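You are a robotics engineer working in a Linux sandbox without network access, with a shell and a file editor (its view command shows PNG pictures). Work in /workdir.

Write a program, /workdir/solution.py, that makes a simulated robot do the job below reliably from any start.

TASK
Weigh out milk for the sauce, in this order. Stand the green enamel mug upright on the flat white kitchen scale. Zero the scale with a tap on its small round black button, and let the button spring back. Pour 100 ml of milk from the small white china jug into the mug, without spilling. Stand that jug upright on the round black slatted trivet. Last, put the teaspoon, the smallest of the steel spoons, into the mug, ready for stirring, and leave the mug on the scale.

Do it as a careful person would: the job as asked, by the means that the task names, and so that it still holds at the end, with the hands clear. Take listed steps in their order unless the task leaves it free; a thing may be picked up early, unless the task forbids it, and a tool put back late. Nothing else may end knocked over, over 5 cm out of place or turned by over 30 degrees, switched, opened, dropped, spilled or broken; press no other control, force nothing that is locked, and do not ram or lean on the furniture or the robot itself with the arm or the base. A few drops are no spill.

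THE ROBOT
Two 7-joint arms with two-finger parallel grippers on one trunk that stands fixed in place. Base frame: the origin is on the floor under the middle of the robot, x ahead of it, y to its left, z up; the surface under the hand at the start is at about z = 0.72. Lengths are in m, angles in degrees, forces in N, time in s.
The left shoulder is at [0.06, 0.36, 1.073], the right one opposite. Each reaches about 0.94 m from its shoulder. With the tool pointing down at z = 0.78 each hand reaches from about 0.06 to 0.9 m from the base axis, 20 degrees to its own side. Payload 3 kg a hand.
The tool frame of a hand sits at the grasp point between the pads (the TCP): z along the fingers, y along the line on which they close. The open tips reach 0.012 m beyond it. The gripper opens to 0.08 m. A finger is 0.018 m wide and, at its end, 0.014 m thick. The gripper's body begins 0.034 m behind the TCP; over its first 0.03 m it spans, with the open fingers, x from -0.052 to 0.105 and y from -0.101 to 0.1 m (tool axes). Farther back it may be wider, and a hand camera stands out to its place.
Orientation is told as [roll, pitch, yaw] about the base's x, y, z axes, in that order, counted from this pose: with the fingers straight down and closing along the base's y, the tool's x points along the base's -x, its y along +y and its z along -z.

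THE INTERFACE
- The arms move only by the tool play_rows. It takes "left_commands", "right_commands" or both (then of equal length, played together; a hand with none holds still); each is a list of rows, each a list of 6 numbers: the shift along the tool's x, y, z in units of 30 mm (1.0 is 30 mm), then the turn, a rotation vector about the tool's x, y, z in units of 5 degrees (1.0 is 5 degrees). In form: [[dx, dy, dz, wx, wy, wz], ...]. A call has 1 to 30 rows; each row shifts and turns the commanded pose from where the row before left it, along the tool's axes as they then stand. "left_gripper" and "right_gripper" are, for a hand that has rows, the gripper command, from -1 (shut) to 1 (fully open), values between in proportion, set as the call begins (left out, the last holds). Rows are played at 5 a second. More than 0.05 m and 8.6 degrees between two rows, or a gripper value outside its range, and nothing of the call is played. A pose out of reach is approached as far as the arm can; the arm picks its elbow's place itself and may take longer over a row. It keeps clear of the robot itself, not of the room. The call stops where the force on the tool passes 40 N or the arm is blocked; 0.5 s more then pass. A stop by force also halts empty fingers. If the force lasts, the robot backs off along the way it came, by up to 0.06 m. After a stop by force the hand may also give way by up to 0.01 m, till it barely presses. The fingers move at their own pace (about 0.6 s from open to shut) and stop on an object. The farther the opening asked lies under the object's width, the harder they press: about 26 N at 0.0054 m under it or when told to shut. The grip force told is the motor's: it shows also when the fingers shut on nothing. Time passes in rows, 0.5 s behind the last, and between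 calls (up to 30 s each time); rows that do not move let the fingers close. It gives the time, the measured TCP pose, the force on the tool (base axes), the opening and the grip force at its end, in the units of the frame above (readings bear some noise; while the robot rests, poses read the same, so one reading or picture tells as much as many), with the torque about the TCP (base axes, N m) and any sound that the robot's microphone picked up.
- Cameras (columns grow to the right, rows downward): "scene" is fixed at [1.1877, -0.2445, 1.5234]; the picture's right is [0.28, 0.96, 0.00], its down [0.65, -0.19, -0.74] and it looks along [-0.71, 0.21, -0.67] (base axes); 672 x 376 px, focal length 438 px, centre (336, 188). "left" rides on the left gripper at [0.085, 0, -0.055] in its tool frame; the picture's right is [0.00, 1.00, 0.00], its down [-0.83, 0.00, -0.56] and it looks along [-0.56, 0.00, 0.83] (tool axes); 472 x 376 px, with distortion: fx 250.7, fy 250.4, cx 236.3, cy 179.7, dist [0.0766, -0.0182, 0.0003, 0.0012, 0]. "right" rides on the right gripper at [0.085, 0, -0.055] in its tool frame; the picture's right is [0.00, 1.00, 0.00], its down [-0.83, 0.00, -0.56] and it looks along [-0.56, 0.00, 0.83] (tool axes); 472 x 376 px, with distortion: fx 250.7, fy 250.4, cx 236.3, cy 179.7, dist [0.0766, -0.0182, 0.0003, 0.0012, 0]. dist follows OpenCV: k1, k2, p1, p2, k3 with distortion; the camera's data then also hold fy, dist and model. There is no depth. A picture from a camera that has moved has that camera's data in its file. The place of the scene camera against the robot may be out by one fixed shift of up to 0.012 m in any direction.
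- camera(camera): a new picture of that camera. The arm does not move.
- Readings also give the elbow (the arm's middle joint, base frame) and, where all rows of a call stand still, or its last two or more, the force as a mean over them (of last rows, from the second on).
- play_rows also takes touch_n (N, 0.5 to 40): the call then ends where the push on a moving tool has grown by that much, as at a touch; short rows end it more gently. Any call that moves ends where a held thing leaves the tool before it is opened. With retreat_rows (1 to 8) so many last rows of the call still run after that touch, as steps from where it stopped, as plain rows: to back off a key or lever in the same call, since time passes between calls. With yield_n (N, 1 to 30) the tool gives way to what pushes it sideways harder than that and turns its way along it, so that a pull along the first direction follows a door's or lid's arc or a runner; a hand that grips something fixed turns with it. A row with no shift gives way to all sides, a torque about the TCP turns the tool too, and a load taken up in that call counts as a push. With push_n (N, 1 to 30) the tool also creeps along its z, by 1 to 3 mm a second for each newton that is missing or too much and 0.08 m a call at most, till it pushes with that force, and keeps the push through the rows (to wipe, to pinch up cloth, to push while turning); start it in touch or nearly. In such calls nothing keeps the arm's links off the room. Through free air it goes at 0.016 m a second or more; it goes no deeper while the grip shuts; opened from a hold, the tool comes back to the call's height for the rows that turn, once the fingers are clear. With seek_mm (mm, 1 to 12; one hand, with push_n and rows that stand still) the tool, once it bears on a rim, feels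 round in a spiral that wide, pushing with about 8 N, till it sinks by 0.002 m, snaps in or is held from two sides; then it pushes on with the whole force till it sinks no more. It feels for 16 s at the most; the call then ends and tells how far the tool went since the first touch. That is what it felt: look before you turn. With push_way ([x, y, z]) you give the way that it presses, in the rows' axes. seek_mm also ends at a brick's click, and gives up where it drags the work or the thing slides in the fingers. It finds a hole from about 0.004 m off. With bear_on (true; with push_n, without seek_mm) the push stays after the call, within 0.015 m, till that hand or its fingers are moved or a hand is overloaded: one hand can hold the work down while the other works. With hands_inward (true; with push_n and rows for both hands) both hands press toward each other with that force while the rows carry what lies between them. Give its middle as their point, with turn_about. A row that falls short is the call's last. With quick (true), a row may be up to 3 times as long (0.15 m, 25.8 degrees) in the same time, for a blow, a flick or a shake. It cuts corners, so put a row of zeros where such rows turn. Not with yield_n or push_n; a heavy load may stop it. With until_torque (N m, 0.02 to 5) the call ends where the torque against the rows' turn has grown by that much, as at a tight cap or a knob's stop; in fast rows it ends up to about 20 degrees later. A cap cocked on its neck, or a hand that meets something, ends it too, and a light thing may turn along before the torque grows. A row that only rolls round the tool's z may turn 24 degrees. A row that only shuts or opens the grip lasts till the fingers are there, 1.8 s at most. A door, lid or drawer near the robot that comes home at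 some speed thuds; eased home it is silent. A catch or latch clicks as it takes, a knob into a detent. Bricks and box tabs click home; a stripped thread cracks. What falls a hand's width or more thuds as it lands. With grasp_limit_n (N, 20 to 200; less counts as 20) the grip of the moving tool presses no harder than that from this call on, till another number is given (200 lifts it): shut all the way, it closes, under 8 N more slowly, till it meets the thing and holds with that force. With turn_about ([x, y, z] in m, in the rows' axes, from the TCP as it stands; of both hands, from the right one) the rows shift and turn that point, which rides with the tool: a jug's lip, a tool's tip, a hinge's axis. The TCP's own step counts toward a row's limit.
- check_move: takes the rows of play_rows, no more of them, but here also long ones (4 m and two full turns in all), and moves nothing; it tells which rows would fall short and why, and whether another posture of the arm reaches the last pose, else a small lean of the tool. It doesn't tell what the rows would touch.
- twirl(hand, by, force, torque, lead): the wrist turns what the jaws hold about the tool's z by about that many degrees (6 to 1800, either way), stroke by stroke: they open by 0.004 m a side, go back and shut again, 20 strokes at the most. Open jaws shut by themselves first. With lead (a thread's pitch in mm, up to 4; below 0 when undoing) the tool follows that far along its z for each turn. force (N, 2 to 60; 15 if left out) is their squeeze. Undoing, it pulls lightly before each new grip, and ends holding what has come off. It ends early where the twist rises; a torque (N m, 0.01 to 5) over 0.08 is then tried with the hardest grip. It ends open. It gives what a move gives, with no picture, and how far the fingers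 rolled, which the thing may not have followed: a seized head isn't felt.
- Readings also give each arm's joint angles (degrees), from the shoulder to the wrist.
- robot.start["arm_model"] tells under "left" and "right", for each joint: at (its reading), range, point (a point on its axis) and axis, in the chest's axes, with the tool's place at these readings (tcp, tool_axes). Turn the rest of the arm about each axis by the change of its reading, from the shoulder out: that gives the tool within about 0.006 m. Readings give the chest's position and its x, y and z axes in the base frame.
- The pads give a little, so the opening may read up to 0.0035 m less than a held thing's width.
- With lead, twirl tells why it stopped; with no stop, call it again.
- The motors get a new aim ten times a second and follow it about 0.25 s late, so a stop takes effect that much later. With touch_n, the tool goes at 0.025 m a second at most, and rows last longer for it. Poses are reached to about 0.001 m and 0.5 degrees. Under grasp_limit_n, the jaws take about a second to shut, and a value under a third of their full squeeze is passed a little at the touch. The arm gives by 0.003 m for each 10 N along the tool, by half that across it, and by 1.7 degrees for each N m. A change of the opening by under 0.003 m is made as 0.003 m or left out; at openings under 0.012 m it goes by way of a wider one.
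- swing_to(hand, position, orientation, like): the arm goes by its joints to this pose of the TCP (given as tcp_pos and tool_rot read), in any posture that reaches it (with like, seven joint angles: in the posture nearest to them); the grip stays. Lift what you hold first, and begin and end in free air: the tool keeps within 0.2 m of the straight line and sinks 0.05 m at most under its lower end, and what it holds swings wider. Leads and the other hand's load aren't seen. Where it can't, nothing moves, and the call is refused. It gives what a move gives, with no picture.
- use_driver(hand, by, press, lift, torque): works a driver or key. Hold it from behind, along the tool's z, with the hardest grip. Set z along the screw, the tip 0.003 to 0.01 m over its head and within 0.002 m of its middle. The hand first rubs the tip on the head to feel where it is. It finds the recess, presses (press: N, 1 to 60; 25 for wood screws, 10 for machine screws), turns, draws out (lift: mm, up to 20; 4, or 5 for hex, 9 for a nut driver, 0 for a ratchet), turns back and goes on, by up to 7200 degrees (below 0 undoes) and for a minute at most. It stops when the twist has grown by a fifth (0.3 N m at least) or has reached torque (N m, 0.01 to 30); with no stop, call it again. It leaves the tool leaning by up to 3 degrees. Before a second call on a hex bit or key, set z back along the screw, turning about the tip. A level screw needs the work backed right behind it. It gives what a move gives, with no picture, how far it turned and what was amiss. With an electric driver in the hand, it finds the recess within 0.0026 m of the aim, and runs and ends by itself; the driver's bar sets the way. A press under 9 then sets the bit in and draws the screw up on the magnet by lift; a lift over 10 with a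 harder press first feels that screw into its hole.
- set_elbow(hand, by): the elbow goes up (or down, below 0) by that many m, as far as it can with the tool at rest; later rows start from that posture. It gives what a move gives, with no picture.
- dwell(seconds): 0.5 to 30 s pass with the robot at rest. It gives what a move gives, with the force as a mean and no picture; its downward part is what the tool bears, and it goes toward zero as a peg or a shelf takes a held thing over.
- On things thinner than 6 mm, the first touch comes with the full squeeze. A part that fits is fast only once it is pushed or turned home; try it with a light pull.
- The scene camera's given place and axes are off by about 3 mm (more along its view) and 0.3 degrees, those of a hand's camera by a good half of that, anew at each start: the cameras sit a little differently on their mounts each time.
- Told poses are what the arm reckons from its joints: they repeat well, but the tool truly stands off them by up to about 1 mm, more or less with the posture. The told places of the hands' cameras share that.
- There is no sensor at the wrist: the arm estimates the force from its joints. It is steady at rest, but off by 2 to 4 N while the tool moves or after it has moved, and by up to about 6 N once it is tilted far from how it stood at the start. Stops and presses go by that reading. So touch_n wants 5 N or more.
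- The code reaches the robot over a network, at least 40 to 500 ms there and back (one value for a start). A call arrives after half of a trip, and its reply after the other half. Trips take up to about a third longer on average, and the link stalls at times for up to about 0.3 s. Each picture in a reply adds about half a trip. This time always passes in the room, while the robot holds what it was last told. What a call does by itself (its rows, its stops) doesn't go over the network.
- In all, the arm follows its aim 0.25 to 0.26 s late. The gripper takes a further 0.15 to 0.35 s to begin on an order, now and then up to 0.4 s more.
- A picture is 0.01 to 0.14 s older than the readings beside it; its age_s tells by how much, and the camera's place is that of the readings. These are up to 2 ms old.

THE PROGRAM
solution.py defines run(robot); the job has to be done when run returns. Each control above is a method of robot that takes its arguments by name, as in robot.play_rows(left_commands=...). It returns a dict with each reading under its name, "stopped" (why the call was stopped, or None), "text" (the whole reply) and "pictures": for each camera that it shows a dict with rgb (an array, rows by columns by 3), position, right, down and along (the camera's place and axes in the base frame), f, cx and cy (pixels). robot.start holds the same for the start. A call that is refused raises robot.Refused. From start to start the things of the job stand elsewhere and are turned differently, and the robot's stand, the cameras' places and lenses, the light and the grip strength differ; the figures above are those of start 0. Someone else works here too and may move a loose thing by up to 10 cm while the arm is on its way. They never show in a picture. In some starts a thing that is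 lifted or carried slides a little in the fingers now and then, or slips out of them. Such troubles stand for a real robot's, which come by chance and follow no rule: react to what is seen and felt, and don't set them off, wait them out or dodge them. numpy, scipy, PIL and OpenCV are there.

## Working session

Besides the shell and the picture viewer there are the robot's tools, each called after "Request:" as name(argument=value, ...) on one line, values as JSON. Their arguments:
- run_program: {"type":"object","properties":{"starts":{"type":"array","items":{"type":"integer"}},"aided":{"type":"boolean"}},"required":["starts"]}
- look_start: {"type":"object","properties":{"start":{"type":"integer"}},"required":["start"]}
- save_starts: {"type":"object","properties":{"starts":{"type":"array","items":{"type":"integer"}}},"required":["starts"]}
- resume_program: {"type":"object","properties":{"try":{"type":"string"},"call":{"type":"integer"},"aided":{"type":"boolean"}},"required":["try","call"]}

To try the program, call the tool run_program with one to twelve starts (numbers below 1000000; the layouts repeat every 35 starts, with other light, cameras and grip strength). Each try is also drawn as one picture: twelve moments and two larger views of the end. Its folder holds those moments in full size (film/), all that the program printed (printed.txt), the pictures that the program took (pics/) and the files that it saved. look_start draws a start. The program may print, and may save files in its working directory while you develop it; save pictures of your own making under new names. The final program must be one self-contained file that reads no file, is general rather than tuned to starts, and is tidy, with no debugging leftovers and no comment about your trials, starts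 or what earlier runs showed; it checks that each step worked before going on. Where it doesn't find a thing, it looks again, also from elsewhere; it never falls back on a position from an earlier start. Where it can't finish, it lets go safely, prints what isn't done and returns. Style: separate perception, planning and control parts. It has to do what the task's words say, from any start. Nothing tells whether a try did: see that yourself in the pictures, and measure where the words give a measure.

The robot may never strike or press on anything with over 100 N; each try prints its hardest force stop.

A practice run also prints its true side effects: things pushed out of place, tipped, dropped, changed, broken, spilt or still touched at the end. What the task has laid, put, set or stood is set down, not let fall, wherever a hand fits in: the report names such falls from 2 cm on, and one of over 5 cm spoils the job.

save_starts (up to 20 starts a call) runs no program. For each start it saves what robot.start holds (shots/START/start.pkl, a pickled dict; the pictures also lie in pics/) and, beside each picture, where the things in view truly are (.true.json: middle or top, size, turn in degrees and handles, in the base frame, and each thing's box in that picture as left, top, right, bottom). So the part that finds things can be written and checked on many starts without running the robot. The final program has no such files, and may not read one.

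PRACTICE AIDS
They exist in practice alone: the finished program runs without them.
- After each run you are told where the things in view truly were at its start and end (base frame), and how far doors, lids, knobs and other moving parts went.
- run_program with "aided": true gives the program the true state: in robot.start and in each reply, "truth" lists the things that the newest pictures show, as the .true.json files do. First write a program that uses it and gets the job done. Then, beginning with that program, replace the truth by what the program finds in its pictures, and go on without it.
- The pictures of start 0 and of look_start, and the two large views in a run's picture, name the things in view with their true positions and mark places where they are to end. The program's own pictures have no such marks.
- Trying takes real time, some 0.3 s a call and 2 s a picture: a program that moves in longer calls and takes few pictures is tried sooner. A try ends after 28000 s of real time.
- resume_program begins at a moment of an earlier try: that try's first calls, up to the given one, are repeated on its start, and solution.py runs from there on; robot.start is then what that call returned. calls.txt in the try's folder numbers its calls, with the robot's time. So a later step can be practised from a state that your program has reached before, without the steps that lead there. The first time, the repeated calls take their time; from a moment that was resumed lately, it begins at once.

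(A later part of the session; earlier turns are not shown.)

```bash
cd /workdir; cat src/d1_rig.py src/d2_work.py
```

```text
# ======================================================================================
# Control
# ======================================================================================

class Rig:
    """The robot's controls in terms of hand poses."""

    ROW_TIME = 0.2
    MAX_ROWS = 30

    def __init__(self, robot):
        self.robot = robot
        self.readings = dict(robot.start)
        self.aims = {side: self.pose(side) for side in SIDES}

    def pose(self, side):
        return np.r_[self.readings[f"{side}_tcp_pos"], self.readings[f"{side}_tool_rot"]]

    def joints(self, side):
        return np.radians(self.readings[f"{side}_joint angles"])

    def width(self, side):
        return self.readings[f"{side}_gripper_width"]

    def time(self):
        return self.readings["t"]

    def _call(self, control, **arguments):
        reply = getattr(self.robot, control)(**arguments)
        self.readings.update(reply)
        return reply

    def picture(self, side):
        return self._call("camera", camera=side)["pictures"][side]

    def wait(self, seconds):
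        self._call("dwell", seconds=seconds)

    def swing(self, side, pose, joints):
        """Go by the joints to a pose in the given posture; tell whether the hand got there."""
        try:
            self._call("swing_to", hand=side, position=pose[:3].tolist(), orientation=wrap(pose[3:]).tolist(),
                       like=np.degrees(joints).tolist())
        except self.robot.Refused:
            return False
        self.aims[side] = self.pose(side)
        return np.linalg.norm(self.aims[side][:3] - pose[:3]) < 0.01

    def set_opening(self, side, opening):
        self._call("play_rows", **{f"{side}_commands": [[0.0] * 6] * 4, f"{side}_gripper": self._order(opening)})
        return self.width(side)

    def move(self, side, *poses, speed=0.2, spin=40.0, opening=None, flowing=False, **guards):
        """Go through the poses, easing into and out of each leg unless flowing; tell whether it ran to its end."""
        if opening is not None:
            guards[f"{side}_gripper"] = self._order(opening)
        path = unwrapped([self.aims[side], *poses])
        calls = [[]]
        for stretch in [path] if flowing else zip(path, path[1:]):
            for leg in self._legs(stretch, speed, spin):
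                if len(calls[-1]) + len(leg) > self.MAX_ROWS:
                    calls.append([])
                calls[-1] += leg
        return all(self._play(side, steps, guards) for steps in calls)

    def feel(self, side, pose, slack, speed=0.025, force=8):
        """Go to a pose or to a touch; tell whether that is within the slack of it.

        The force reading drifts while the arm moves, so an earlier touch has to be felt twice.
        """
        for _ in range(2):
            self.move(side, pose, speed=speed, touch_n=force)
            if near(self.pose(side), pose, slack, 3):
                return True
        return False

    def tap(self, side, depth, force):
        """Go down slowly till the push has grown by the force, and back off in the same call."""
        sinks = [*np.arange(0.001, depth, 0.001), depth - 0.008, depth - 0.016]
        self._play(side, [raised(self.aims[side], -sink) for sink in sinks], {"touch_n": force, "retreat_rows": 2})

    def _legs(self, path, speed, spin):
        change = np.diff(path, axis=0)
        times = np.maximum(np.linalg.norm(change[:, :3], axis=1) / speed, np.abs(change[:, 3:]).sum(1) / spin) + 1e-6
        pose_at = interp1d(np.r_[0, np.cumsum(times)] / times.sum(), path, axis=0, fill_value="extrapolate")
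        rows = times.sum() / self.ROW_TIME
        parts = max(1, int(np.ceil(rows / (self.MAX_ROWS - 3))))
        count = int(np.ceil(rows / parts)) + (2 if rows > 1.5 else 1)
        pace = np.minimum(np.minimum(np.arange(count), np.arange(count)[::-1]) + 1, 3)
        shares = np.cumsum(pace) / pace.sum()
        return [list(pose_at((part + shares) / parts)) for part in range(parts)]

    def _play(self, side, steps, guards):
        rows = []
        for before, after in zip([self.aims[side]] + steps, steps):
            tool = axes(before) @ TOOL_AXES
            turn = Rotation.from_matrix(tool.T @ axes(after) @ TOOL_AXES).as_rotvec(degrees=True)
            rows.append(np.r_[(after[:3] - before[:3]) @ tool / 0.03, turn / 5].tolist())
        stopped = self._call("play_rows", **{f"{side}_commands": rows}, **guards)["stopped"]
        reached = self.pose(side)
        miss, skew = np.linalg.norm(reached[:3] - steps[-1][:3]), angle_between(reached, steps[-1])
        self.aims[side] = reached if stopped or miss > 0.0035 or skew > 1.5 else steps[-1]
        return not stopped and miss < 0.008 and skew < 4

    @staticmethod
    def _order(opening):
        return float(np.clip(2 * opening / FULL_OPENING - 1, -1, 1))

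# A thing in a hand. Hold is the hand's pose in the thing's frame, and looks is that pose as the
# camera has it; origin is where the thing was taken from.
Load = namedtuple("Load", "side kind grip hold looks origin")
GENTLE = 0.04  # m/s at which things are lifted and lowered


class Worker:
    """Looks for things, takes them, carries them and sets them down, checking each move."""

    # Poses of the left hand, mirrored for the right one, from which the table is searched.
    STATIONS = [(0.45, 0.14, 1.06, 6, 22, 0), (0.56, 0.28, 1.02, 0, 30, 0), (0.42, 0.46, 1.02, 0, 38, 0),
                (0.38, 0.16, 1.02, 0, 40, -30)]
    EASY = 6.5  # a haul that costs more is weighed against one with a stopover

    def __init__(self, robot):
        self.rig, self.planner, self.scene = Rig(robot), Planner(robot.start), Scene()
        self.things = self.scene.things
        self.load = None
        self.camera_offsets, self.first_views = {}, []

    # Looking

    def calibrate(self):
        """Find where the hands' cameras truly sit; the pictures of the start then serve as first views."""
        for side in SIDES:
            picture, hand = self.rig.robot.start["pictures"][side], self.rig.pose(side)
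            self.park(side)
            self.camera_offsets[side] = camera_offset(picture, hand, self.rig.picture(side))
            self.first_views.append(View(picture, hand, FULL_OPENING, self.camera_offsets[side]))

    def _view_of(self, side, picture):
        return View(picture, self.rig.pose(side), self.rig.width(side), self.camera_offsets[side])

    def view(self, side):
        """A new view from a hand, less what the load and the other arm hide."""
        view = self._view_of(side, self.rig.picture(side))
        carried = {self.load.kind: self._carried()} if self.load else {}
        view.hide(carried, zip(self._spheres(other_side(side)), ARM_RADII))
        return view

    def views_of(self, target, distance=0.24, slant=10):
        """Go to one view of the target after another, for as long as more are asked for."""
        self.free_hands()
        side = min(SIDES, key=lambda side: flat_distance(target, self.planner.arms[side].shoulder))
        for turns in ((0, -25, 25), (45, 70), (-45, -70)):
            plans = self.planner.look(side, target, turns, distance, slant)
            if plans:
                plan = plans[0]
                if not near(self.rig.aims[side], plan.path[-1], 0.015, 5):
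                    plan = self.enter(plans)
                    self.rig.move(side, plan.path[-1], opening=FULL_OPENING)
                yield self.view(side)
                self.planner.failures.append(plan)

    def find_missing(self):
        """Look for what is missing: around its last place, then over the whole table from more and more sides."""
        for kind in [kind for kind in self.things if kind in self.scene.missing]:
            any(self.scene.track(kind, view) for view in self.views_of(self.things[kind][:3], 0.3))
        if not self.scene.missing:
            return
        views, self.first_views = self.first_views, []
        for side in SIDES:
            self.park(side)
        views += [self.view(side) for side in SIDES]
        for station in self.STATIONS:
            for side, arm in self.planner.arms.items():
                self.rig.move(side, np.multiply(station, [1, arm.outward, 1, arm.outward, 1, arm.outward]))
                views.append(self.view(side))
                self.rig.move(side, self.planner.park_pose(side))
            self.scene.find_missing(views, Scene.LIKELY if station is self.STATIONS[-1] else Scene.CLEAR)
            if not self.scene.missing:
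                return
        raise Unfinished("cannot find the " + " or the ".join(self.scene.missing))

    def confirm(self, kind, *views, expected=None, turn=14):
        """Make sure that a thing is where it was thought to be, and refine its pose."""
        expected = self.things[kind] if expected is None else expected
        if not any(self.scene.track(kind, view) for view in views):
            raise Setback(f"the {kind} is not in view")
        if not near(self.things[kind], expected, 0.014, turn):
            raise Setback(f"the {kind} is not where it was")

    def recheck(self, kind, views):
        """Make sure that a thing has not been moved, as far as the views show it."""
        doubts = []
        for view in views:
            in_place = self.scene.in_place(kind, view)
            if in_place:
                return
            if in_place is not None:
                doubts.append(view)
        if doubts:
            self.confirm(kind, *doubts)

    def both_views(self, side):
        """A view from this hand and, if it is asked for, one from the other."""
        return map(self.view, (side, other_side(side)))

    # Moving an empty hand

    def _spheres(self, side):
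        return self.planner.arms[side].spheres(self.rig.joints(side)[None])[0]

    def _rise(self, side):
        pose = self.rig.aims[side]
        if pose[2] < TRAVEL_HEIGHT - 0.01:
            above = at_height(pose, min(pose[2] + HOVER, TRAVEL_HEIGHT))
            self.rig.move(side, above, self.planner.arms[side].entry(pose))

    def _swing(self, plan):
        """Swing to the start of a plan; tell whether the arm got there."""
        side = plan.side
        postures = self.planner.swings(side, self.rig.joints(side), plan.joints[0], self._spheres(other_side(side)))
        poses = [self.planner.arms[side].pose(posture) for posture in postures[:-1]] + [plan.path[0]]
        return bool(postures) and all(self.rig.swing(side, *stop) for stop in zip(poses, postures))

    def park(self, side):
        park = self.planner.parks[side]
        if np.abs(self.rig.joints(side) - park.joints[0]).max() > 0.15:
            self._rise(side)
            if not self._swing(park):
                hand = self.rig.aims[side]
                self.rig.move(side, np.r_[park.path[0][:2], hand[2:]])
                if not self.rig.swing(side, park.path[0], park.joints[0]):
                    self.rig.move(side, park.path[0])

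    def enter(self, plans):
        """Swing to the start of the first plan that can be reached, and give that plan."""
        for plan in plans[:24]:
            if not self.load:
                self.park(other_side(plan.side))
            self._rise(plan.side)
            if self._swing(plan):
                return plan
            self.park(plan.side)
            if self._swing(plan):
                return plan
            self.planner.failures.append(plan)
        raise Setback("the arms find no way there")

    # Handling things

    def bring(self, kind, grips, goals, suits=lambda plan: True):
        """Bring a thing to the start of one of its goals, by way of a stopover if need be; give the plan."""
        relief = self.scene.relief(without=kind)

        def onward(thing):
            return self.planner.hauls(kind, thing, grips(thing, relief), goals, relief)

        if self.load:
            plan = self._carry(goals, suits)
            if plan:
                return plan
            self.set_aside(self.planner.stopovers(onward, self._carried(), relief))
        thing = self.things[kind]
        plans = onward(thing)
        if not plans or plans[0].cost > self.EASY:
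            stops = self.planner.stopovers(onward, thing, relief)
            detours = self.planner.hauls(kind, thing, ANY_GRIPS[kind](thing, relief), lambda *_: stops, relief)
            if detours and (not plans or detours[0].cost + 2 < plans[0].cost):
                self._pick(kind, detours)
                self.set_aside(stops)
                plans = onward(self.things[kind])
        self._pick(kind, plans)
        plan = self._carry(goals, suits)
        if not plan:
            raise Setback(f"the {kind} has to be taken anew")
        return plan

    def _pick(self, kind, plans):
        plan = self.enter(plans)
        side, grip, planned = plan.side, plan.choice, self.things[kind]
        self.planner.failures.append(plan)  # till the fingers hold the thing
        for height, speed in ((HOVER, 0.2), (0.035, 0.1)):
            above = raised(compose(self.things[kind], grip.hand), height)
            arrived = self.rig.move(side, above, speed=speed, opening=grip.opening)
            self.confirm(kind, self.view(side), expected=planned, turn=30)
            if not arrived:
                raise Setback(f"the hand did not get to the {kind}")
        grasp = compose(self.things[kind], grip.hand)
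        least, most = grip.widths
        if not (self.rig.feel(side, grasp, 0.004) and least <= self.rig.set_opening(side, 0) <= most):
            self._let_go(side, grip.opening)
            raise Setback(f"the fingers missed the {kind}")
        self.planner.failures.pop()
        self.load = Load(side, kind, grip, grip.hold, self._seen_hold(side, kind, grip.hold, 0.02), self.things[kind])
        self.move_load(raised(grasp, Relief.LIFT[kind]))

    def _seen_hold(self, side, kind, hold, margin):
        """The hold as the hand's camera has it now, or as it was if the camera cannot tell."""
        if kind not in Scene.HELD:
            return hold
        seen = fit_hold(kind, self._view_of(side, self.rig.picture(side)), self.rig.pose(side), hold, margin)
        return seen.pose if seen.score > Scene.HELD[kind] else hold

    def _carried(self):
        return compose(self.rig.pose(self.load.side), invert(self.load.hold))

    def _still_holds(self):
        return self.rig.width(self.load.side) > 0.8 * self.load.grip.widths[0]

    def move_load(self, *poses, speed=GENTLE, spin=35):
        """Move the hand with its load, make sure that the load came along, and see how it sits now."""
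        side, kind, grip, hold, looks, _ = self.load
        arrived = self.rig.move(side, *poses, speed=speed, spin=spin, flowing=True)
        if not arrived:
            self.rig.wait(1.0)
        seen = self._seen_hold(side, kind, looks, 0.15)
        self.things[kind] = self._carried()
        if not self._still_holds():
            self.release(at_height(make_pose(self.things[kind][:3], yaw=self.things[kind][5]), TABLE), grip.opening)
            self.scene.missing.append(kind)
            raise Setback(f"the {kind} slipped out")
        self.load = self.load._replace(hold=compose(compose(hold, invert(looks)), seen), looks=seen)
        if not arrived:
            raise Setback(f"the {kind} did not get through")

    def holds_well(self):
        return near(self.load.hold, self.load.grip.hold, 0.009, 7)

    def _carry(self, goals, suits=lambda plan: True):
        """Carry the load to the start of a goal, planning anew whenever it slides; give the plan, if any."""
        for _ in range(6):
            side, kind, _, hold, *_ = self.load
            plans = self.planner.deliver(side, kind, self.rig.aims[side], hold, self.rig.joints(side),
                                         goals(side, hold), self.scene.relief(without=kind))
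            plan = next(filter(suits, plans), None)
            if not plan:
                break
            lift, *route, arrival = plan.path[1:Relief.ROUTE_LEGS + 3]
            for poses, speed in (([lift], GENTLE), (route, 2 * GENTLE), ([arrival], GENTLE)):
                if not near(poses[-1], self.rig.aims[side], 0.003, 1):
                    self.move_load(*poses, speed=speed)
                if not near(self.load.hold, hold, 0.002, 2):
                    break
            else:
                return plan
        return None

    def free_hands(self):
        if self.load:
            self.set_aside()

    def set_aside(self, stops=()):
        """Stand the load on the bare table: at one of the stops, or else near where it came from."""
        side, kind, *_, origin = self.load
        spots = sorted(self.scene.relief(without=kind).free_spots(0.07), key=lambda spot: flat_distance(spot, origin))
        anywhere = [standing_goal(spot, origin[5] + turn, 10 * flat_distance(spot, origin))
                    for spot, turn in product(spots[:36:3], range(0, 360, 45))]
        plan = self._carry(lambda *_: stops) or self._carry(lambda *_: anywhere)
        if not plan:
            self.move_load(self.planner.arms[side].entry(self.rig.aims[side]))
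            plan = self._carry(lambda *_: anywhere)
        if not plan:
            raise Unfinished(f"there is no place for the {kind}")
        self.set_down(plan.choice.poses[-1])

    def stand_on(self, base, kind, goals):
        """Stand a thing on the scale or the trivet, after a last look that it is still there."""
        plan = self.bring(kind, ANY_GRIPS[kind], goals)
        self.recheck(base, self.both_views(plan.side))
        self.set_down(plan.choice.poses[-1])

    def set_down(self, rest):
        """Lower the load till it stands, let go, and see that it stands there."""
        side, kind, grip, hold, *_ = self.load
        self.rig.move(side, compose(raised(rest, 0.012), hold), speed=0.025, touch_n=8)
        if self._still_holds():
            lowest = raised(rest, 0 if kind == "spoon" else -0.009)
            self.rig.feel(side, compose(lowest, hold), 0.015, speed=0.008, force=6)
        self.release(rest, grip.opening)
        self.confirm(kind, self.view(side))

    def put_down_here(self):
        """Lower the load onto whatever is under it, and let go."""
        side, _, grip, *_ = self.load
        self.rig.move(side, at_height(self.rig.aims[side], TABLE), speed=0.025, touch_n=8)
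        self.release(self._carried(), grip.opening)

    def release(self, rest, opening):
        side, self.things[self.load.kind] = self.load.side, rest
        self.load = None
        self._let_go(side, opening)

    def _let_go(self, side, opening):
        self.rig.set_opening(side, opening)
        clear = compose(self.rig.aims[side], make_pose(0.035 * UP))
        self.rig.move(side, clear, raised(clear, HOVER - 0.035), speed=0.08)
```

```bash
cd /workdir; cat src/d3_job.py src/b4_scene.py; cat dev/x_resume.py dev/wrap.py; cat dev/t_1002c.py
```

```text
class Job:
    """The steps of the job, each checked before the next begins."""

    ATTEMPTS = 10
    ENOUGH = MILK_GRAMS - 3
    GRAMS_PER_DEGREE = 5.5  # the most that a degree of tilt lets out
    RUN_ON = 2.0  # s for which milk goes on running at a steady tilt
    CUT_OFF = 0.8  # s from a picture till tilting back has stopped the flow

    def __init__(self, robot):
        self.worker, self.display = Worker(robot), Display()
        self.rig, self.planner, self.scene = self.worker.rig, self.worker.planner, self.worker.scene
        self.things = self.scene.things
        self.tap_force = 7.0
        self.milk = 0
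        self.blind_posts = []  # places from which the display could not be read
        self.spoon_given = False
        self.steps = {"stand the mug on the scale": self.stand_mug, "zero the scale": self.zero_scale,
                      "pour 100 ml of milk": self.pour_milk, "stand the jug on the trivet": self.stand_jug,
                      "put the teaspoon into the mug": self.put_spoon, "see that all is in place": self.check_all}

    def do(self):
        self.worker.calibrate()
        for name, step in list(self.steps.items()):
            self._persist(step)
            del self.steps[name]
            print("Done:", name)

    def _persist(self, step):
        for _ in range(self.ATTEMPTS):
            try:
                self.worker.find_missing()
                return step()
            except Setback as setback:
                print(f"Trying again: {setback}.")
        raise Unfinished("it went wrong too often")

    def clear_hands(self):
        """Set down whatever is still held and take both hands away."""
        hindrances = (Setback, Unfinished, self.rig.robot.Refused)
        for _ in range(3):
            with suppress(*hindrances):
                self.worker.free_hands()
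        if self.worker.load:
            with suppress(*hindrances):
                self.worker.put_down_here()
        for side in SIDES:
            with suppress(*hindrances):
                self.worker.park(side)

    def _weigh(self):
        """Read the scale aslant, clear of the ceiling's glare, and see that the mug is where it was."""
        for view in self.worker.views_of(to_world(self.things["scale"], [-0.02, 0, 0.03]), slant=40):
            self.worker.confirm("scale", view)
            self.worker.confirm("mug", view)
            grams = self.display.read(view, self.things["scale"])
            if grams is not None:
                return grams
        raise Setback("the scale's display cannot be read")

    def _weigh_mug(self, distance=0.018, angle=35):
        """Stand the mug on the scale, unless it is that near its place there, and read the scale."""
        goals = mug_goals(self.things["scale"], self.planner.shoulders)
        if self.worker.load or not any(near(self.things["mug"], goal.poses[-1], distance, angle) for goal in goals):
            self.worker.stand_on("scale", "mug", lambda *_: goals)
        return self._weigh()

    def stand_mug(self):
        if self._weigh_mug() < 20:
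            raise Setback("the scale does not bear the mug")

    def zero_scale(self):
        self._weigh_mug()
        relief, planned = self.scene.relief(), self.things["scale"]
        plan = self.worker.enter(sorted((plan for side in SIDES for plan in self.planner.tap(side, planned, relief)),
                                        key=lambda plan: plan.cost))
        side, touch = plan.side, compose(invert(planned), plan.path[-1])
        self.rig.move(side, raised(plan.path[-1], HOVER), opening=0)
        view = self.worker.view(side)
        self.worker.confirm("scale", view)
        self.worker.recheck("mug", [view])
        if self.rig.feel(side, raised(compose(self.things["scale"], touch), 0.007), 0.004):
            self.rig.tap(side, 0.018, self.tap_force)
        self.rig.move(side, raised(self.rig.aims[side], HOVER - 0.01), speed=0.1)
        if abs(self._weigh()) > 1:
            self.tap_force = min(self.tap_force + 4, 24)
            raise Setback("the scale does not show zero")

    def pour_milk(self):
        def goals(side, hold):
            arm = self.planner.arms[side]
            far = arm.stretch(make_pose(self.things["trivet"][:3] + 0.15 * UP)) > Planner.MAX_STRETCH
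            return [goal._replace(cost=goal.cost + 3 * far)
                    for goal in pour_goals(self.things["mug"], hold, arm.shoulder)]

        def posts(pour):
            return [plan for plan in self.planner.watch(pour, self.things["scale"], self.things["mug"])
                    if all(np.linalg.norm(plan.path[-1][:3] - blind[:3]) > 0.04 for blind in self.blind_posts)]

        self.worker.free_hands()
        self.milk = self._weigh_mug()
        if self.milk < self.ENOUGH:
            pour = self.worker.bring("jug", jug_grips, goals, lambda plan: self.worker.holds_well() and posts(plan))
            while self.milk < self.ENOUGH:
                post = self.worker.enter(posts(pour))
                try:
                    self.rig.move(post.side, *post.path[1:], speed=0.12, opening=FULL_OPENING)
                    if not self._pour_watched(pour.choice.poses[0], post.side):
                        self.blind_posts.append(post.path[-1])
                finally:
                    self.rig.move(post.side, *post.path[1::-1], speed=0.12)
                    self.worker.park(post.side)

    def _pour_watched(self, ready, observer):
        """Pour till the scale shows enough, and right the jug; tell whether the scale could be read."""
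        if not self._read_milk(observer):
            return False
        tilt = POUR_TILTS[0]
        try:
            while self.milk < self.ENOUGH:
                for tilt in self._tilts(observer, tilt):
                    self._tilt_jug(ready[5], tilt, 12)
                    if not self.worker.holds_well():
                        raise Setback("the jug has slid in the fingers")
                tilt = max(tilt - 10, POUR_TILTS[0])
                self._tilt_jug(ready[5], tilt, 30)
                self.rig.wait(1.5)
                if not self._read_milk(observer):
                    return False
            return True
        finally:
            if self.worker.load:
                self._tilt_jug(ready[5], POUR_TILTS[0], 30)
                self.worker.move_load(compose(ready, self.worker.load.hold), spin=20)

    def _tilts(self, observer, tilt):
        """The tilts to go through, in steps that shrink as the scale nears the mark."""
        readings = [(self.rig.time(), self.milk)]
        while tilt <= MAX_TILT:
            yield tilt
            if not (self._read_milk(observer) or self._read_milk(observer)):
                return
            readings.append((self.rig.time(), self.milk))
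            seconds, grams = np.subtract(readings[-1], readings[-2])
            rate = max(0.0, grams / seconds)
            if self.milk + rate * self.CUT_OFF >= MILK_GRAMS - 1.5:
                return
            step = 0.7 * (MILK_GRAMS - self.milk - rate * self.RUN_ON) / self.GRAMS_PER_DEGREE
            tilt += np.clip(step, 0.5 if rate == 0 else 0, 3)
        raise Unfinished("the jug has run dry")

    def _tilt_jug(self, yaw, tilt, spin):
        side, _, _, hold, *_ = self.worker.load
        now = compose(self.rig.aims[side], invert(hold))[4]
        tilts = sorted((step for step in POUR_TILTS if min(now, tilt) + 3 < step < max(now, tilt) - 3),
                       reverse=bool(tilt <= now))
        path = [compose(pour_pose(self.things["mug"], yaw, step, hold), hold) for step in tilts + [tilt]]
        self.worker.move_load(*path, speed=0.06, spin=spin)

    def _read_milk(self, observer):
        """See that the mug is in place and update the weight of the milk; tell whether it was legible."""
        view = self.worker.view(observer)
        if self.scene.in_place("mug", view) is False:
            self.scene.missing.append("mug")
            raise Setback("the mug is not under the jug")
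        grams = self.display.read(view, self.things["scale"])
        if grams is None or not -3 <= grams - self.milk <= 35:
            return False
        self.milk = grams
        return True

    def stand_jug(self):
        trivet, arms = self.things["trivet"], self.planner.arms
        if self.worker.load or flat_distance(self.things["jug"], trivet) > TRIVET_RADIUS - 0.04:
            self.worker.stand_on("trivet", "jug", lambda side, _: trivet_goals(trivet, arms[side].shoulder))

    def put_spoon(self):
        self.worker.free_hands()
        self._weigh_mug(0.07, 180)
        if not self.spoon_given:
            mug = self.things["mug"]
            clearing = self.scene.relief(without="spoon").clearing("spoon", mug[:3])
            plan = self.worker.bring("spoon", spoon_grips, lambda side, hold: spoon_goals(mug, hold, clearing))
            try:
                self._lower_spoon(plan.side, *plan.choice.poses[1:])
            except Setback:
                if self.worker.load or flat_distance(self.things["spoon"], mug) > MUG_WALL:
                    raise
                self.scene.missing.remove("spoon")  # it slipped out over the mug's mouth
            self.spoon_given = True
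        if self._weigh() < self.milk + 5:
            self.spoon_given = False
            self.scene.missing.append("spoon")
            raise Setback("the scale does not bear the spoon")

    def _lower_spoon(self, side, above, rest):
        hand_above, hand_at_rest = compose(np.array([above, rest]), self.worker.load.hold)
        self.worker.move_load(hand_above, speed=0.2)
        self.worker.recheck("mug", self.worker.both_views(side))
        if not self.rig.feel(side, hand_at_rest, 0.035, force=6):
            self.worker.move_load(hand_above)
            raise Setback("the spoon did not go into the mug")
        self.worker.release(rest, SPOON_RELEASE)

    def check_all(self):
        self.worker.free_hands()
        self.stand_jug()
        for view in self.worker.views_of(self.things["jug"][:3] + 0.05 * UP):
            self.worker.recheck("trivet", [view])
            return self.worker.confirm("jug", view)
        raise Setback("the jug cannot be seen")


def run(robot):
    job = Job(robot)
    try:
        job.do()
    except Exception as reason:  # whatever ends the job, the hands are still cleared
        print(f"Stopped: {reason}. Not done: {'; '.join(job.steps)}.")
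    job.clear_hands()


class Scene:
    """What is known about the things of the job and the clutter around them."""

    # Least scores at which a fit is believed where the thing is expected, at which it is believed
    # anywhere else, and at which no better one is sought.
    LIKELY = {"mug": 0.36, "jug": 0.45, "spoon": 0.5, "scale": 0.5, "trivet": 0.5}
    CLEAR = {"mug": 0.45, "jug": 0.55, "spoon": 0.56, "scale": 0.6, "trivet": 0.62}
    SURE = {"mug": 0.5, "jug": 0.7, "spoon": 0.7, "scale": 0.7, "trivet": 0.65}
    GLIMPSED = {"mug": 0.2, "scale": 0.42, "trivet": 0.38}  # the same for a part that shows where it should
    HELD = {"mug": 0.36, "jug": 0.38}  # the same for a new hold in the fingers; the spoon is too thin to tell
    BASES = {"scale": SCALE_HEIGHT, "trivet": TRIVET_HEIGHT}

    def __init__(self):
        self.things = {}
        self.missing = ["scale", "trivet", "mug", "jug", "spoon"]
        self.carver = None

    def find_missing(self, views, bars):
        """Search the whole table for the missing things."""
        for kind in list(self.missing):
            self._adopt(kind, views, self._search(kind, views), bars[kind])
        if not self.missing and self.carver is None:
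            self.carver = Carver(views, self.things)

    def track(self, kind, view):
        """Find a thing again at or near its last place; if the view does not show it, it is missing."""
        last = self.things[kind]
        sighting = refit(kind, view, last)
        if sighting.score < self.SURE[kind]:
            nearby = self._search(kind, [view], centre=last[:2], half=(0.16, 0.16), count=4)
            sighting = nearby if nearby.score > sighting.score + 0.04 else sighting
        bars = self.LIKELY if flat_distance(sighting.pose, last) < 0.02 else self.CLEAR
        if not self._adopt(kind, [view], sighting, bars[kind]):
            return False
        self.carver.add(view, self.things)
        return True

    def in_place(self, kind, view):
        """Whether a thing is still at its place, going by the part in view; None if that is too small."""
        here, elsewhere, part = glimpse(kind, view, self.things[kind])
        return bool(here > max(self.GLIMPSED[kind], elsewhere - 0.12)) if part > 0.15 else None

    def carries(self, base, pose):
        """Whether something at this pose stands on the scale or the trivet."""
        return flat_distance(pose, self.things[base]) < SCALE_HALF[1]

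    def relief(self, without=None):
        return self.carver.relief().with_things({kind: pose for kind, pose in self.things.items() if kind != without})

    def _search(self, kind, views, **box):
        """The best fit of a thing on the bare table within a box, or on the scale or the trivet."""
        sightings = [search(kind, views, **box)]
        for base, height in self.BASES.items():
            if kind in SOLIDS and base in self.things:
                on_base = search(kind, views, TABLE + height, self.things[base][:2], (0.09, 0.09), 4)
                sightings = [sighting for sighting in sightings if not self.carries(base, sighting.pose)]
                sightings.append(on_base if self.carries(base, on_base.pose) else UNSEEN)
        return best_of(sightings)

    def _adopt(self, kind, views, sighting, bar):
        self.missing = [other for other in self.missing if other != kind]
        if sighting.score < bar:
            self.missing.append(kind)
            return False
        last = self.things.get(kind)
        self.things[kind] = with_handle(views, sighting.pose, last) if kind == "mug" else sighting.pose
        return True

# ---- resume in the middle of a try: only the spoon is left to do
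class _Proxy:
    def __init__(self, robot):
        self._r = robot
        self.start = dict(robot.start, arm_model={'left': {'at': [2.68, -31.32, 1.16, 149.35, 0.69, 61.95, 3.35], 'range': [[-164.0, 164.0], [-99.0, 99.0], [-164.0, 164.0], [6.0, 174.0], [-164.0, 164.0], [-33.0, 179.0], [-209.0, 119.0]], 'point': [[0.06, 0.36, 0.0], [0.06, 0.36, 0.0], [-0.1041, 0.3677, 0.27], [-0.0338, 0.3627, 0.3128], [0.3432, 0.3396, 0.2051], [0.3432, 0.3396, 0.2051], [0.4311, 0.3345, 0.0981]], 'axis': [[0.0, 0.0, -1.0], [0.0468, 0.9989, 0.0], [0.5192, -0.0243, -0.8543], [0.0641, 0.9979, 0.0106], [-0.8811, 0.0516, 0.4701], [0.0585, 0.9983, 0.0], [-0.0001, 0.0, 1.0]], 'slides': [False, False, False, False, False, False, False], 'tcp': [0.4311, 0.3345, -0.0019], 'tool_axes': [[-1.0, 0.0001, -0.0001], [0.0001, 1.0, 0.0], [0.0001, 0.0, -1.0]]}, 'right': {'at': [17.77, 0.87, 7.65, 108.97, -0.12, 70.15, 25.47], 'range': [[-164.0, 164.0], [-99.0, 99.0], [-164.0, 164.0], [6.0, 174.0], [-164.0, 164.0], [-33.0, 179.0], [-209.0, 119.0]], 'point': [[0.06, -0.36, 0.0], [0.06, -0.36, 0.0], [0.0646, -0.3585, 0.316], [0.1391, -0.3231, 0.3147], [0.4906, -0.156, 0.2621], [0.4906, -0.156, 0.2621], [0.5701, -0.1182, 0.1551]], 'axis': [[0.0, 0.0, 1.0], [-0.3051, 0.9523, 0.0], [0.0144, 0.0046, 0.9999], [-0.4292, 0.9032, 0.002], [0.8494, 0.4043, -0.3392], [-0.4298, 0.9029, 0.0001], [0.0003, 0.0002, -1.0]], 'slides': [False, False, False, False, False, False, False], 'tcp': [0.5701, -0.1181, 0.0551], 'tool_axes': [[-1.0, 0.0003, -0.0003], [0.0003, 1.0, 0.0002], [0.0003, 0.0002, -1.0]]}})
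        self.start["pictures"] = {s: robot.camera(camera=s)["pictures"][s] for s in SIDES}
    def __getattr__(self, name):
        return getattr(self._r, name)
_runr = run
_initr = Job.__init__
def _initr2(self, robot):
    _initr(self, robot)
    for k in list(self.steps)[:4]:
        del self.steps[k]
    self.milk = 103
Job.__init__ = _initr2
def run(robot):
    _runr(_Proxy(robot))


# ---------------------------------------------------------------- development logging
import pickle, time as _time, traceback, builtins
np.set_printoptions(precision=4, suppress=True, linewidth=250)
MAXCALLS = 600
Job.ATTEMPTS = 7
_LOG, _META, _S = [], [], {"n": 0, "truth": {}, "t": 0, "tag": ""}


def log(*a):
    _LOG.append(f"[{_S['n']:3d} {_S['t']:6.1f}] " + " ".join(str(x) for x in a))


def print(*a):
    log("PRINT", *a)
    if not str(a[0]).startswith("Done"):
        builtins.print(f"[{_S['n']}]", *a)


def _true(kind):
    t = _S["truth"].get(TRUE_NAMES[kind])
    if t is None:
        return None
    try:
        return true_jug(t) if kind == "jug" and t.get("tilt", 0) > 0.5 and "handles" in t else true_pose(_S["truth"], kind)
    except Exception:
        return None


def _err(kind, pose):
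    t = _true(kind)
    if t is None or pose is None:
        return "notruth"
    return f"err {((pose[:3] - t[:3]) * 1000).round(1)} {wrap(pose[3:] - t[3:]).round(1)} tilt {_S['truth'][TRUE_NAMES[kind]].get('tilt')}"


_call0 = Rig._call
def _call(self, control, **k):
    _S["n"] += 1
    if _S["n"] == MAXCALLS:
        raise Unfinished("DEV call cap")
    try:
        r = _call0(self, control, **k)
    except Exception as e:
        log(control, "REFUSED", str(e)[:300])
        raise
    _S["t"] = self.readings["t"]
    side = k.get("hand") or k.get("camera") or ("left" if "left_commands" in k else "right")
    if control == "camera":
        _S["truth"] = {}
        for t in r.get("truth") or []:
            if "centre" in t or t["name"] not in _S["truth"]:
                _S["truth"][t["name"]] = t
        _META.append({"n": _S["n"], "side": side, "pic": {a: b for a, b in r["pictures"][side].items() if a != "rgb"},
                      "pose": self.pose(side), "width": self.width(side), "truth": _S["truth"],
                      "poses": {s: self.pose(s) for s in SIDES}, "joints": {s: self.joints(s) for s in SIDES},
                      "things": dict(_S["job"].things) if "job" in _S else {}, "load": _S["job"].worker.load and tuple(map(lambda x: tuple(x) if isinstance(x, Grip) else x, _S["job"].worker.load))})
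        log("camera", side)
    else:
        extra = {a: b for a, b in k.items() if "commands" not in a and a not in ("position", "orientation", "like", "hand")}
        log(control, side, len(k.get(side + "_commands", [])), extra, "->", self.pose(side).round(4).tolist(), "w", self.width(side), "g", self.readings[side + "_grasp_force"],
            "F", self.readings[side + "_force"], "q", np.degrees(self.joints(side)).round().astype(int).tolist(),
            ("STOP " + str(r["stopped"])[:150]) if r["stopped"] else "", *[f"{a}={r[a]}" for a in r if "sound" in a and r[a]])
    return r
Rig._call = _call

_move0 = Rig.move
def _move(self, side, *poses, **k):
    ok = _move0(self, side, *poses, **k)
    if not ok:
        log("  move short", (self.pose(side) - poses[-1]).round(4))
    return ok
Rig.move = _move

_adopt0 = Scene._adopt
def _adopt(self, kind, views, s, bar):
    ok = _adopt0(self, kind, views, s, bar)
    pose = self.things[kind] if ok else s.pose
    log("  SEE", kind, round(float(s.score), 2), pose.round(4), _err(kind, pose))
    return ok
Scene._adopt = _adopt

_hold0 = fit_hold
def fit_hold(kind, view, hand, hold, margin):
    s = _hold0(kind, view, hand, hold, margin)
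    log("  HOLD", kind, round(float(s.score), 2), s.pose.round(4), _err(kind, compose(hand, invert(s.pose))))
    return s

_inpl0 = Scene.in_place
def _inpl(self, kind, view):
    r = _inpl0(self, kind, view)
    log("  INPLACE", kind, r, np.round(glimpse(kind, view, self.things[kind]), 2), _err(kind, self.things[kind]))
    return r
Scene.in_place = _inpl

_read0 = Display.read
def _read(self, view, scale):
    g = _read0(self, view, scale)
    log("  READ", g)
    return g
Display.read = _read

_enter0 = Worker.enter
def _enter(self, plans):
    p = _enter0(self, plans)
    log("  PLAN", p.side, round(p.cost, 1), "of", len(plans), p.choice.hand.round(3) if isinstance(p.choice, Grip) else "", np.degrees(p.joints[0]).round())
    return p
Worker.enter = _enter

_init0 = Job.__init__
def _init(self, robot):
    _S["job"] = self
    _init0(self, robot)
Job.__init__ = _init

_do0 = Job.do
def _do(self):
    try:
        _do0(self)
    except Unfinished:
        raise
    except Exception:
        builtins.print(traceback.format_exc()[-1500:]); log(traceback.format_exc())
        raise
Job.do = _do

_run0 = run
def run(robot):
    t0 = _time.process_time()
    try:
        _run0(robot)
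    except Exception:
        builtins.print(traceback.format_exc()[-1500:]); log(traceback.format_exc())
    finally:
        builtins.print("left:", list(_S["job"].steps), "milk", _S["job"].milk, "t", _S["t"], "calls", _S["n"], "cpu", round(_time.process_time() - t0))
        open("log.txt", "w").write("\n".join(_LOG) + "\n")
        pickle.dump(_META, open("meta.pkl", "wb"))
from t_milk import *
for run,side in (('031_start1002','right'),('032_start1002','right')):
    fs={int(os.path.basename(f).split('_')[0]):f for f in pics(run) if side in f}
    first=f'/workdir/runs/{run}/pics/000_{side}.png'; v0,h0=pview(first)
    pic={k:(np.array(v) if isinstance(v,list) else v) for k,v in json.load(open(first[:-4]+'.json')).items()}; pic['rgb']=cv2.imread(first)[...,::-1]
    off=camera_offset(pic,h0,dict(rgb=cv2.imread(fs[min(fs)])[...,::-1])); print(run,off)
    for k,f in fs.items():
        if k<70 or k>345: continue
        _,hand=pview(f)
        pic={a:(np.array(v) if isinstance(v,list) else v) for a,v in json.load(open(f[:-4]+'.json')).items()}; pic['rgb']=cv2.imread(f)[...,::-1]
        if not (hand[2]<0.8125 and tilt_of(hand)<3 or 44<tilt_of(hand)<54 and k%2==0): continue
        v=View(pic,hand,0.061,off); s=fit_hold('jug',v,hand,make_pose((0,0,0.0865)),0)
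        print(k,hand.round(4),round(s.score,2),s.pose.round(4))
```

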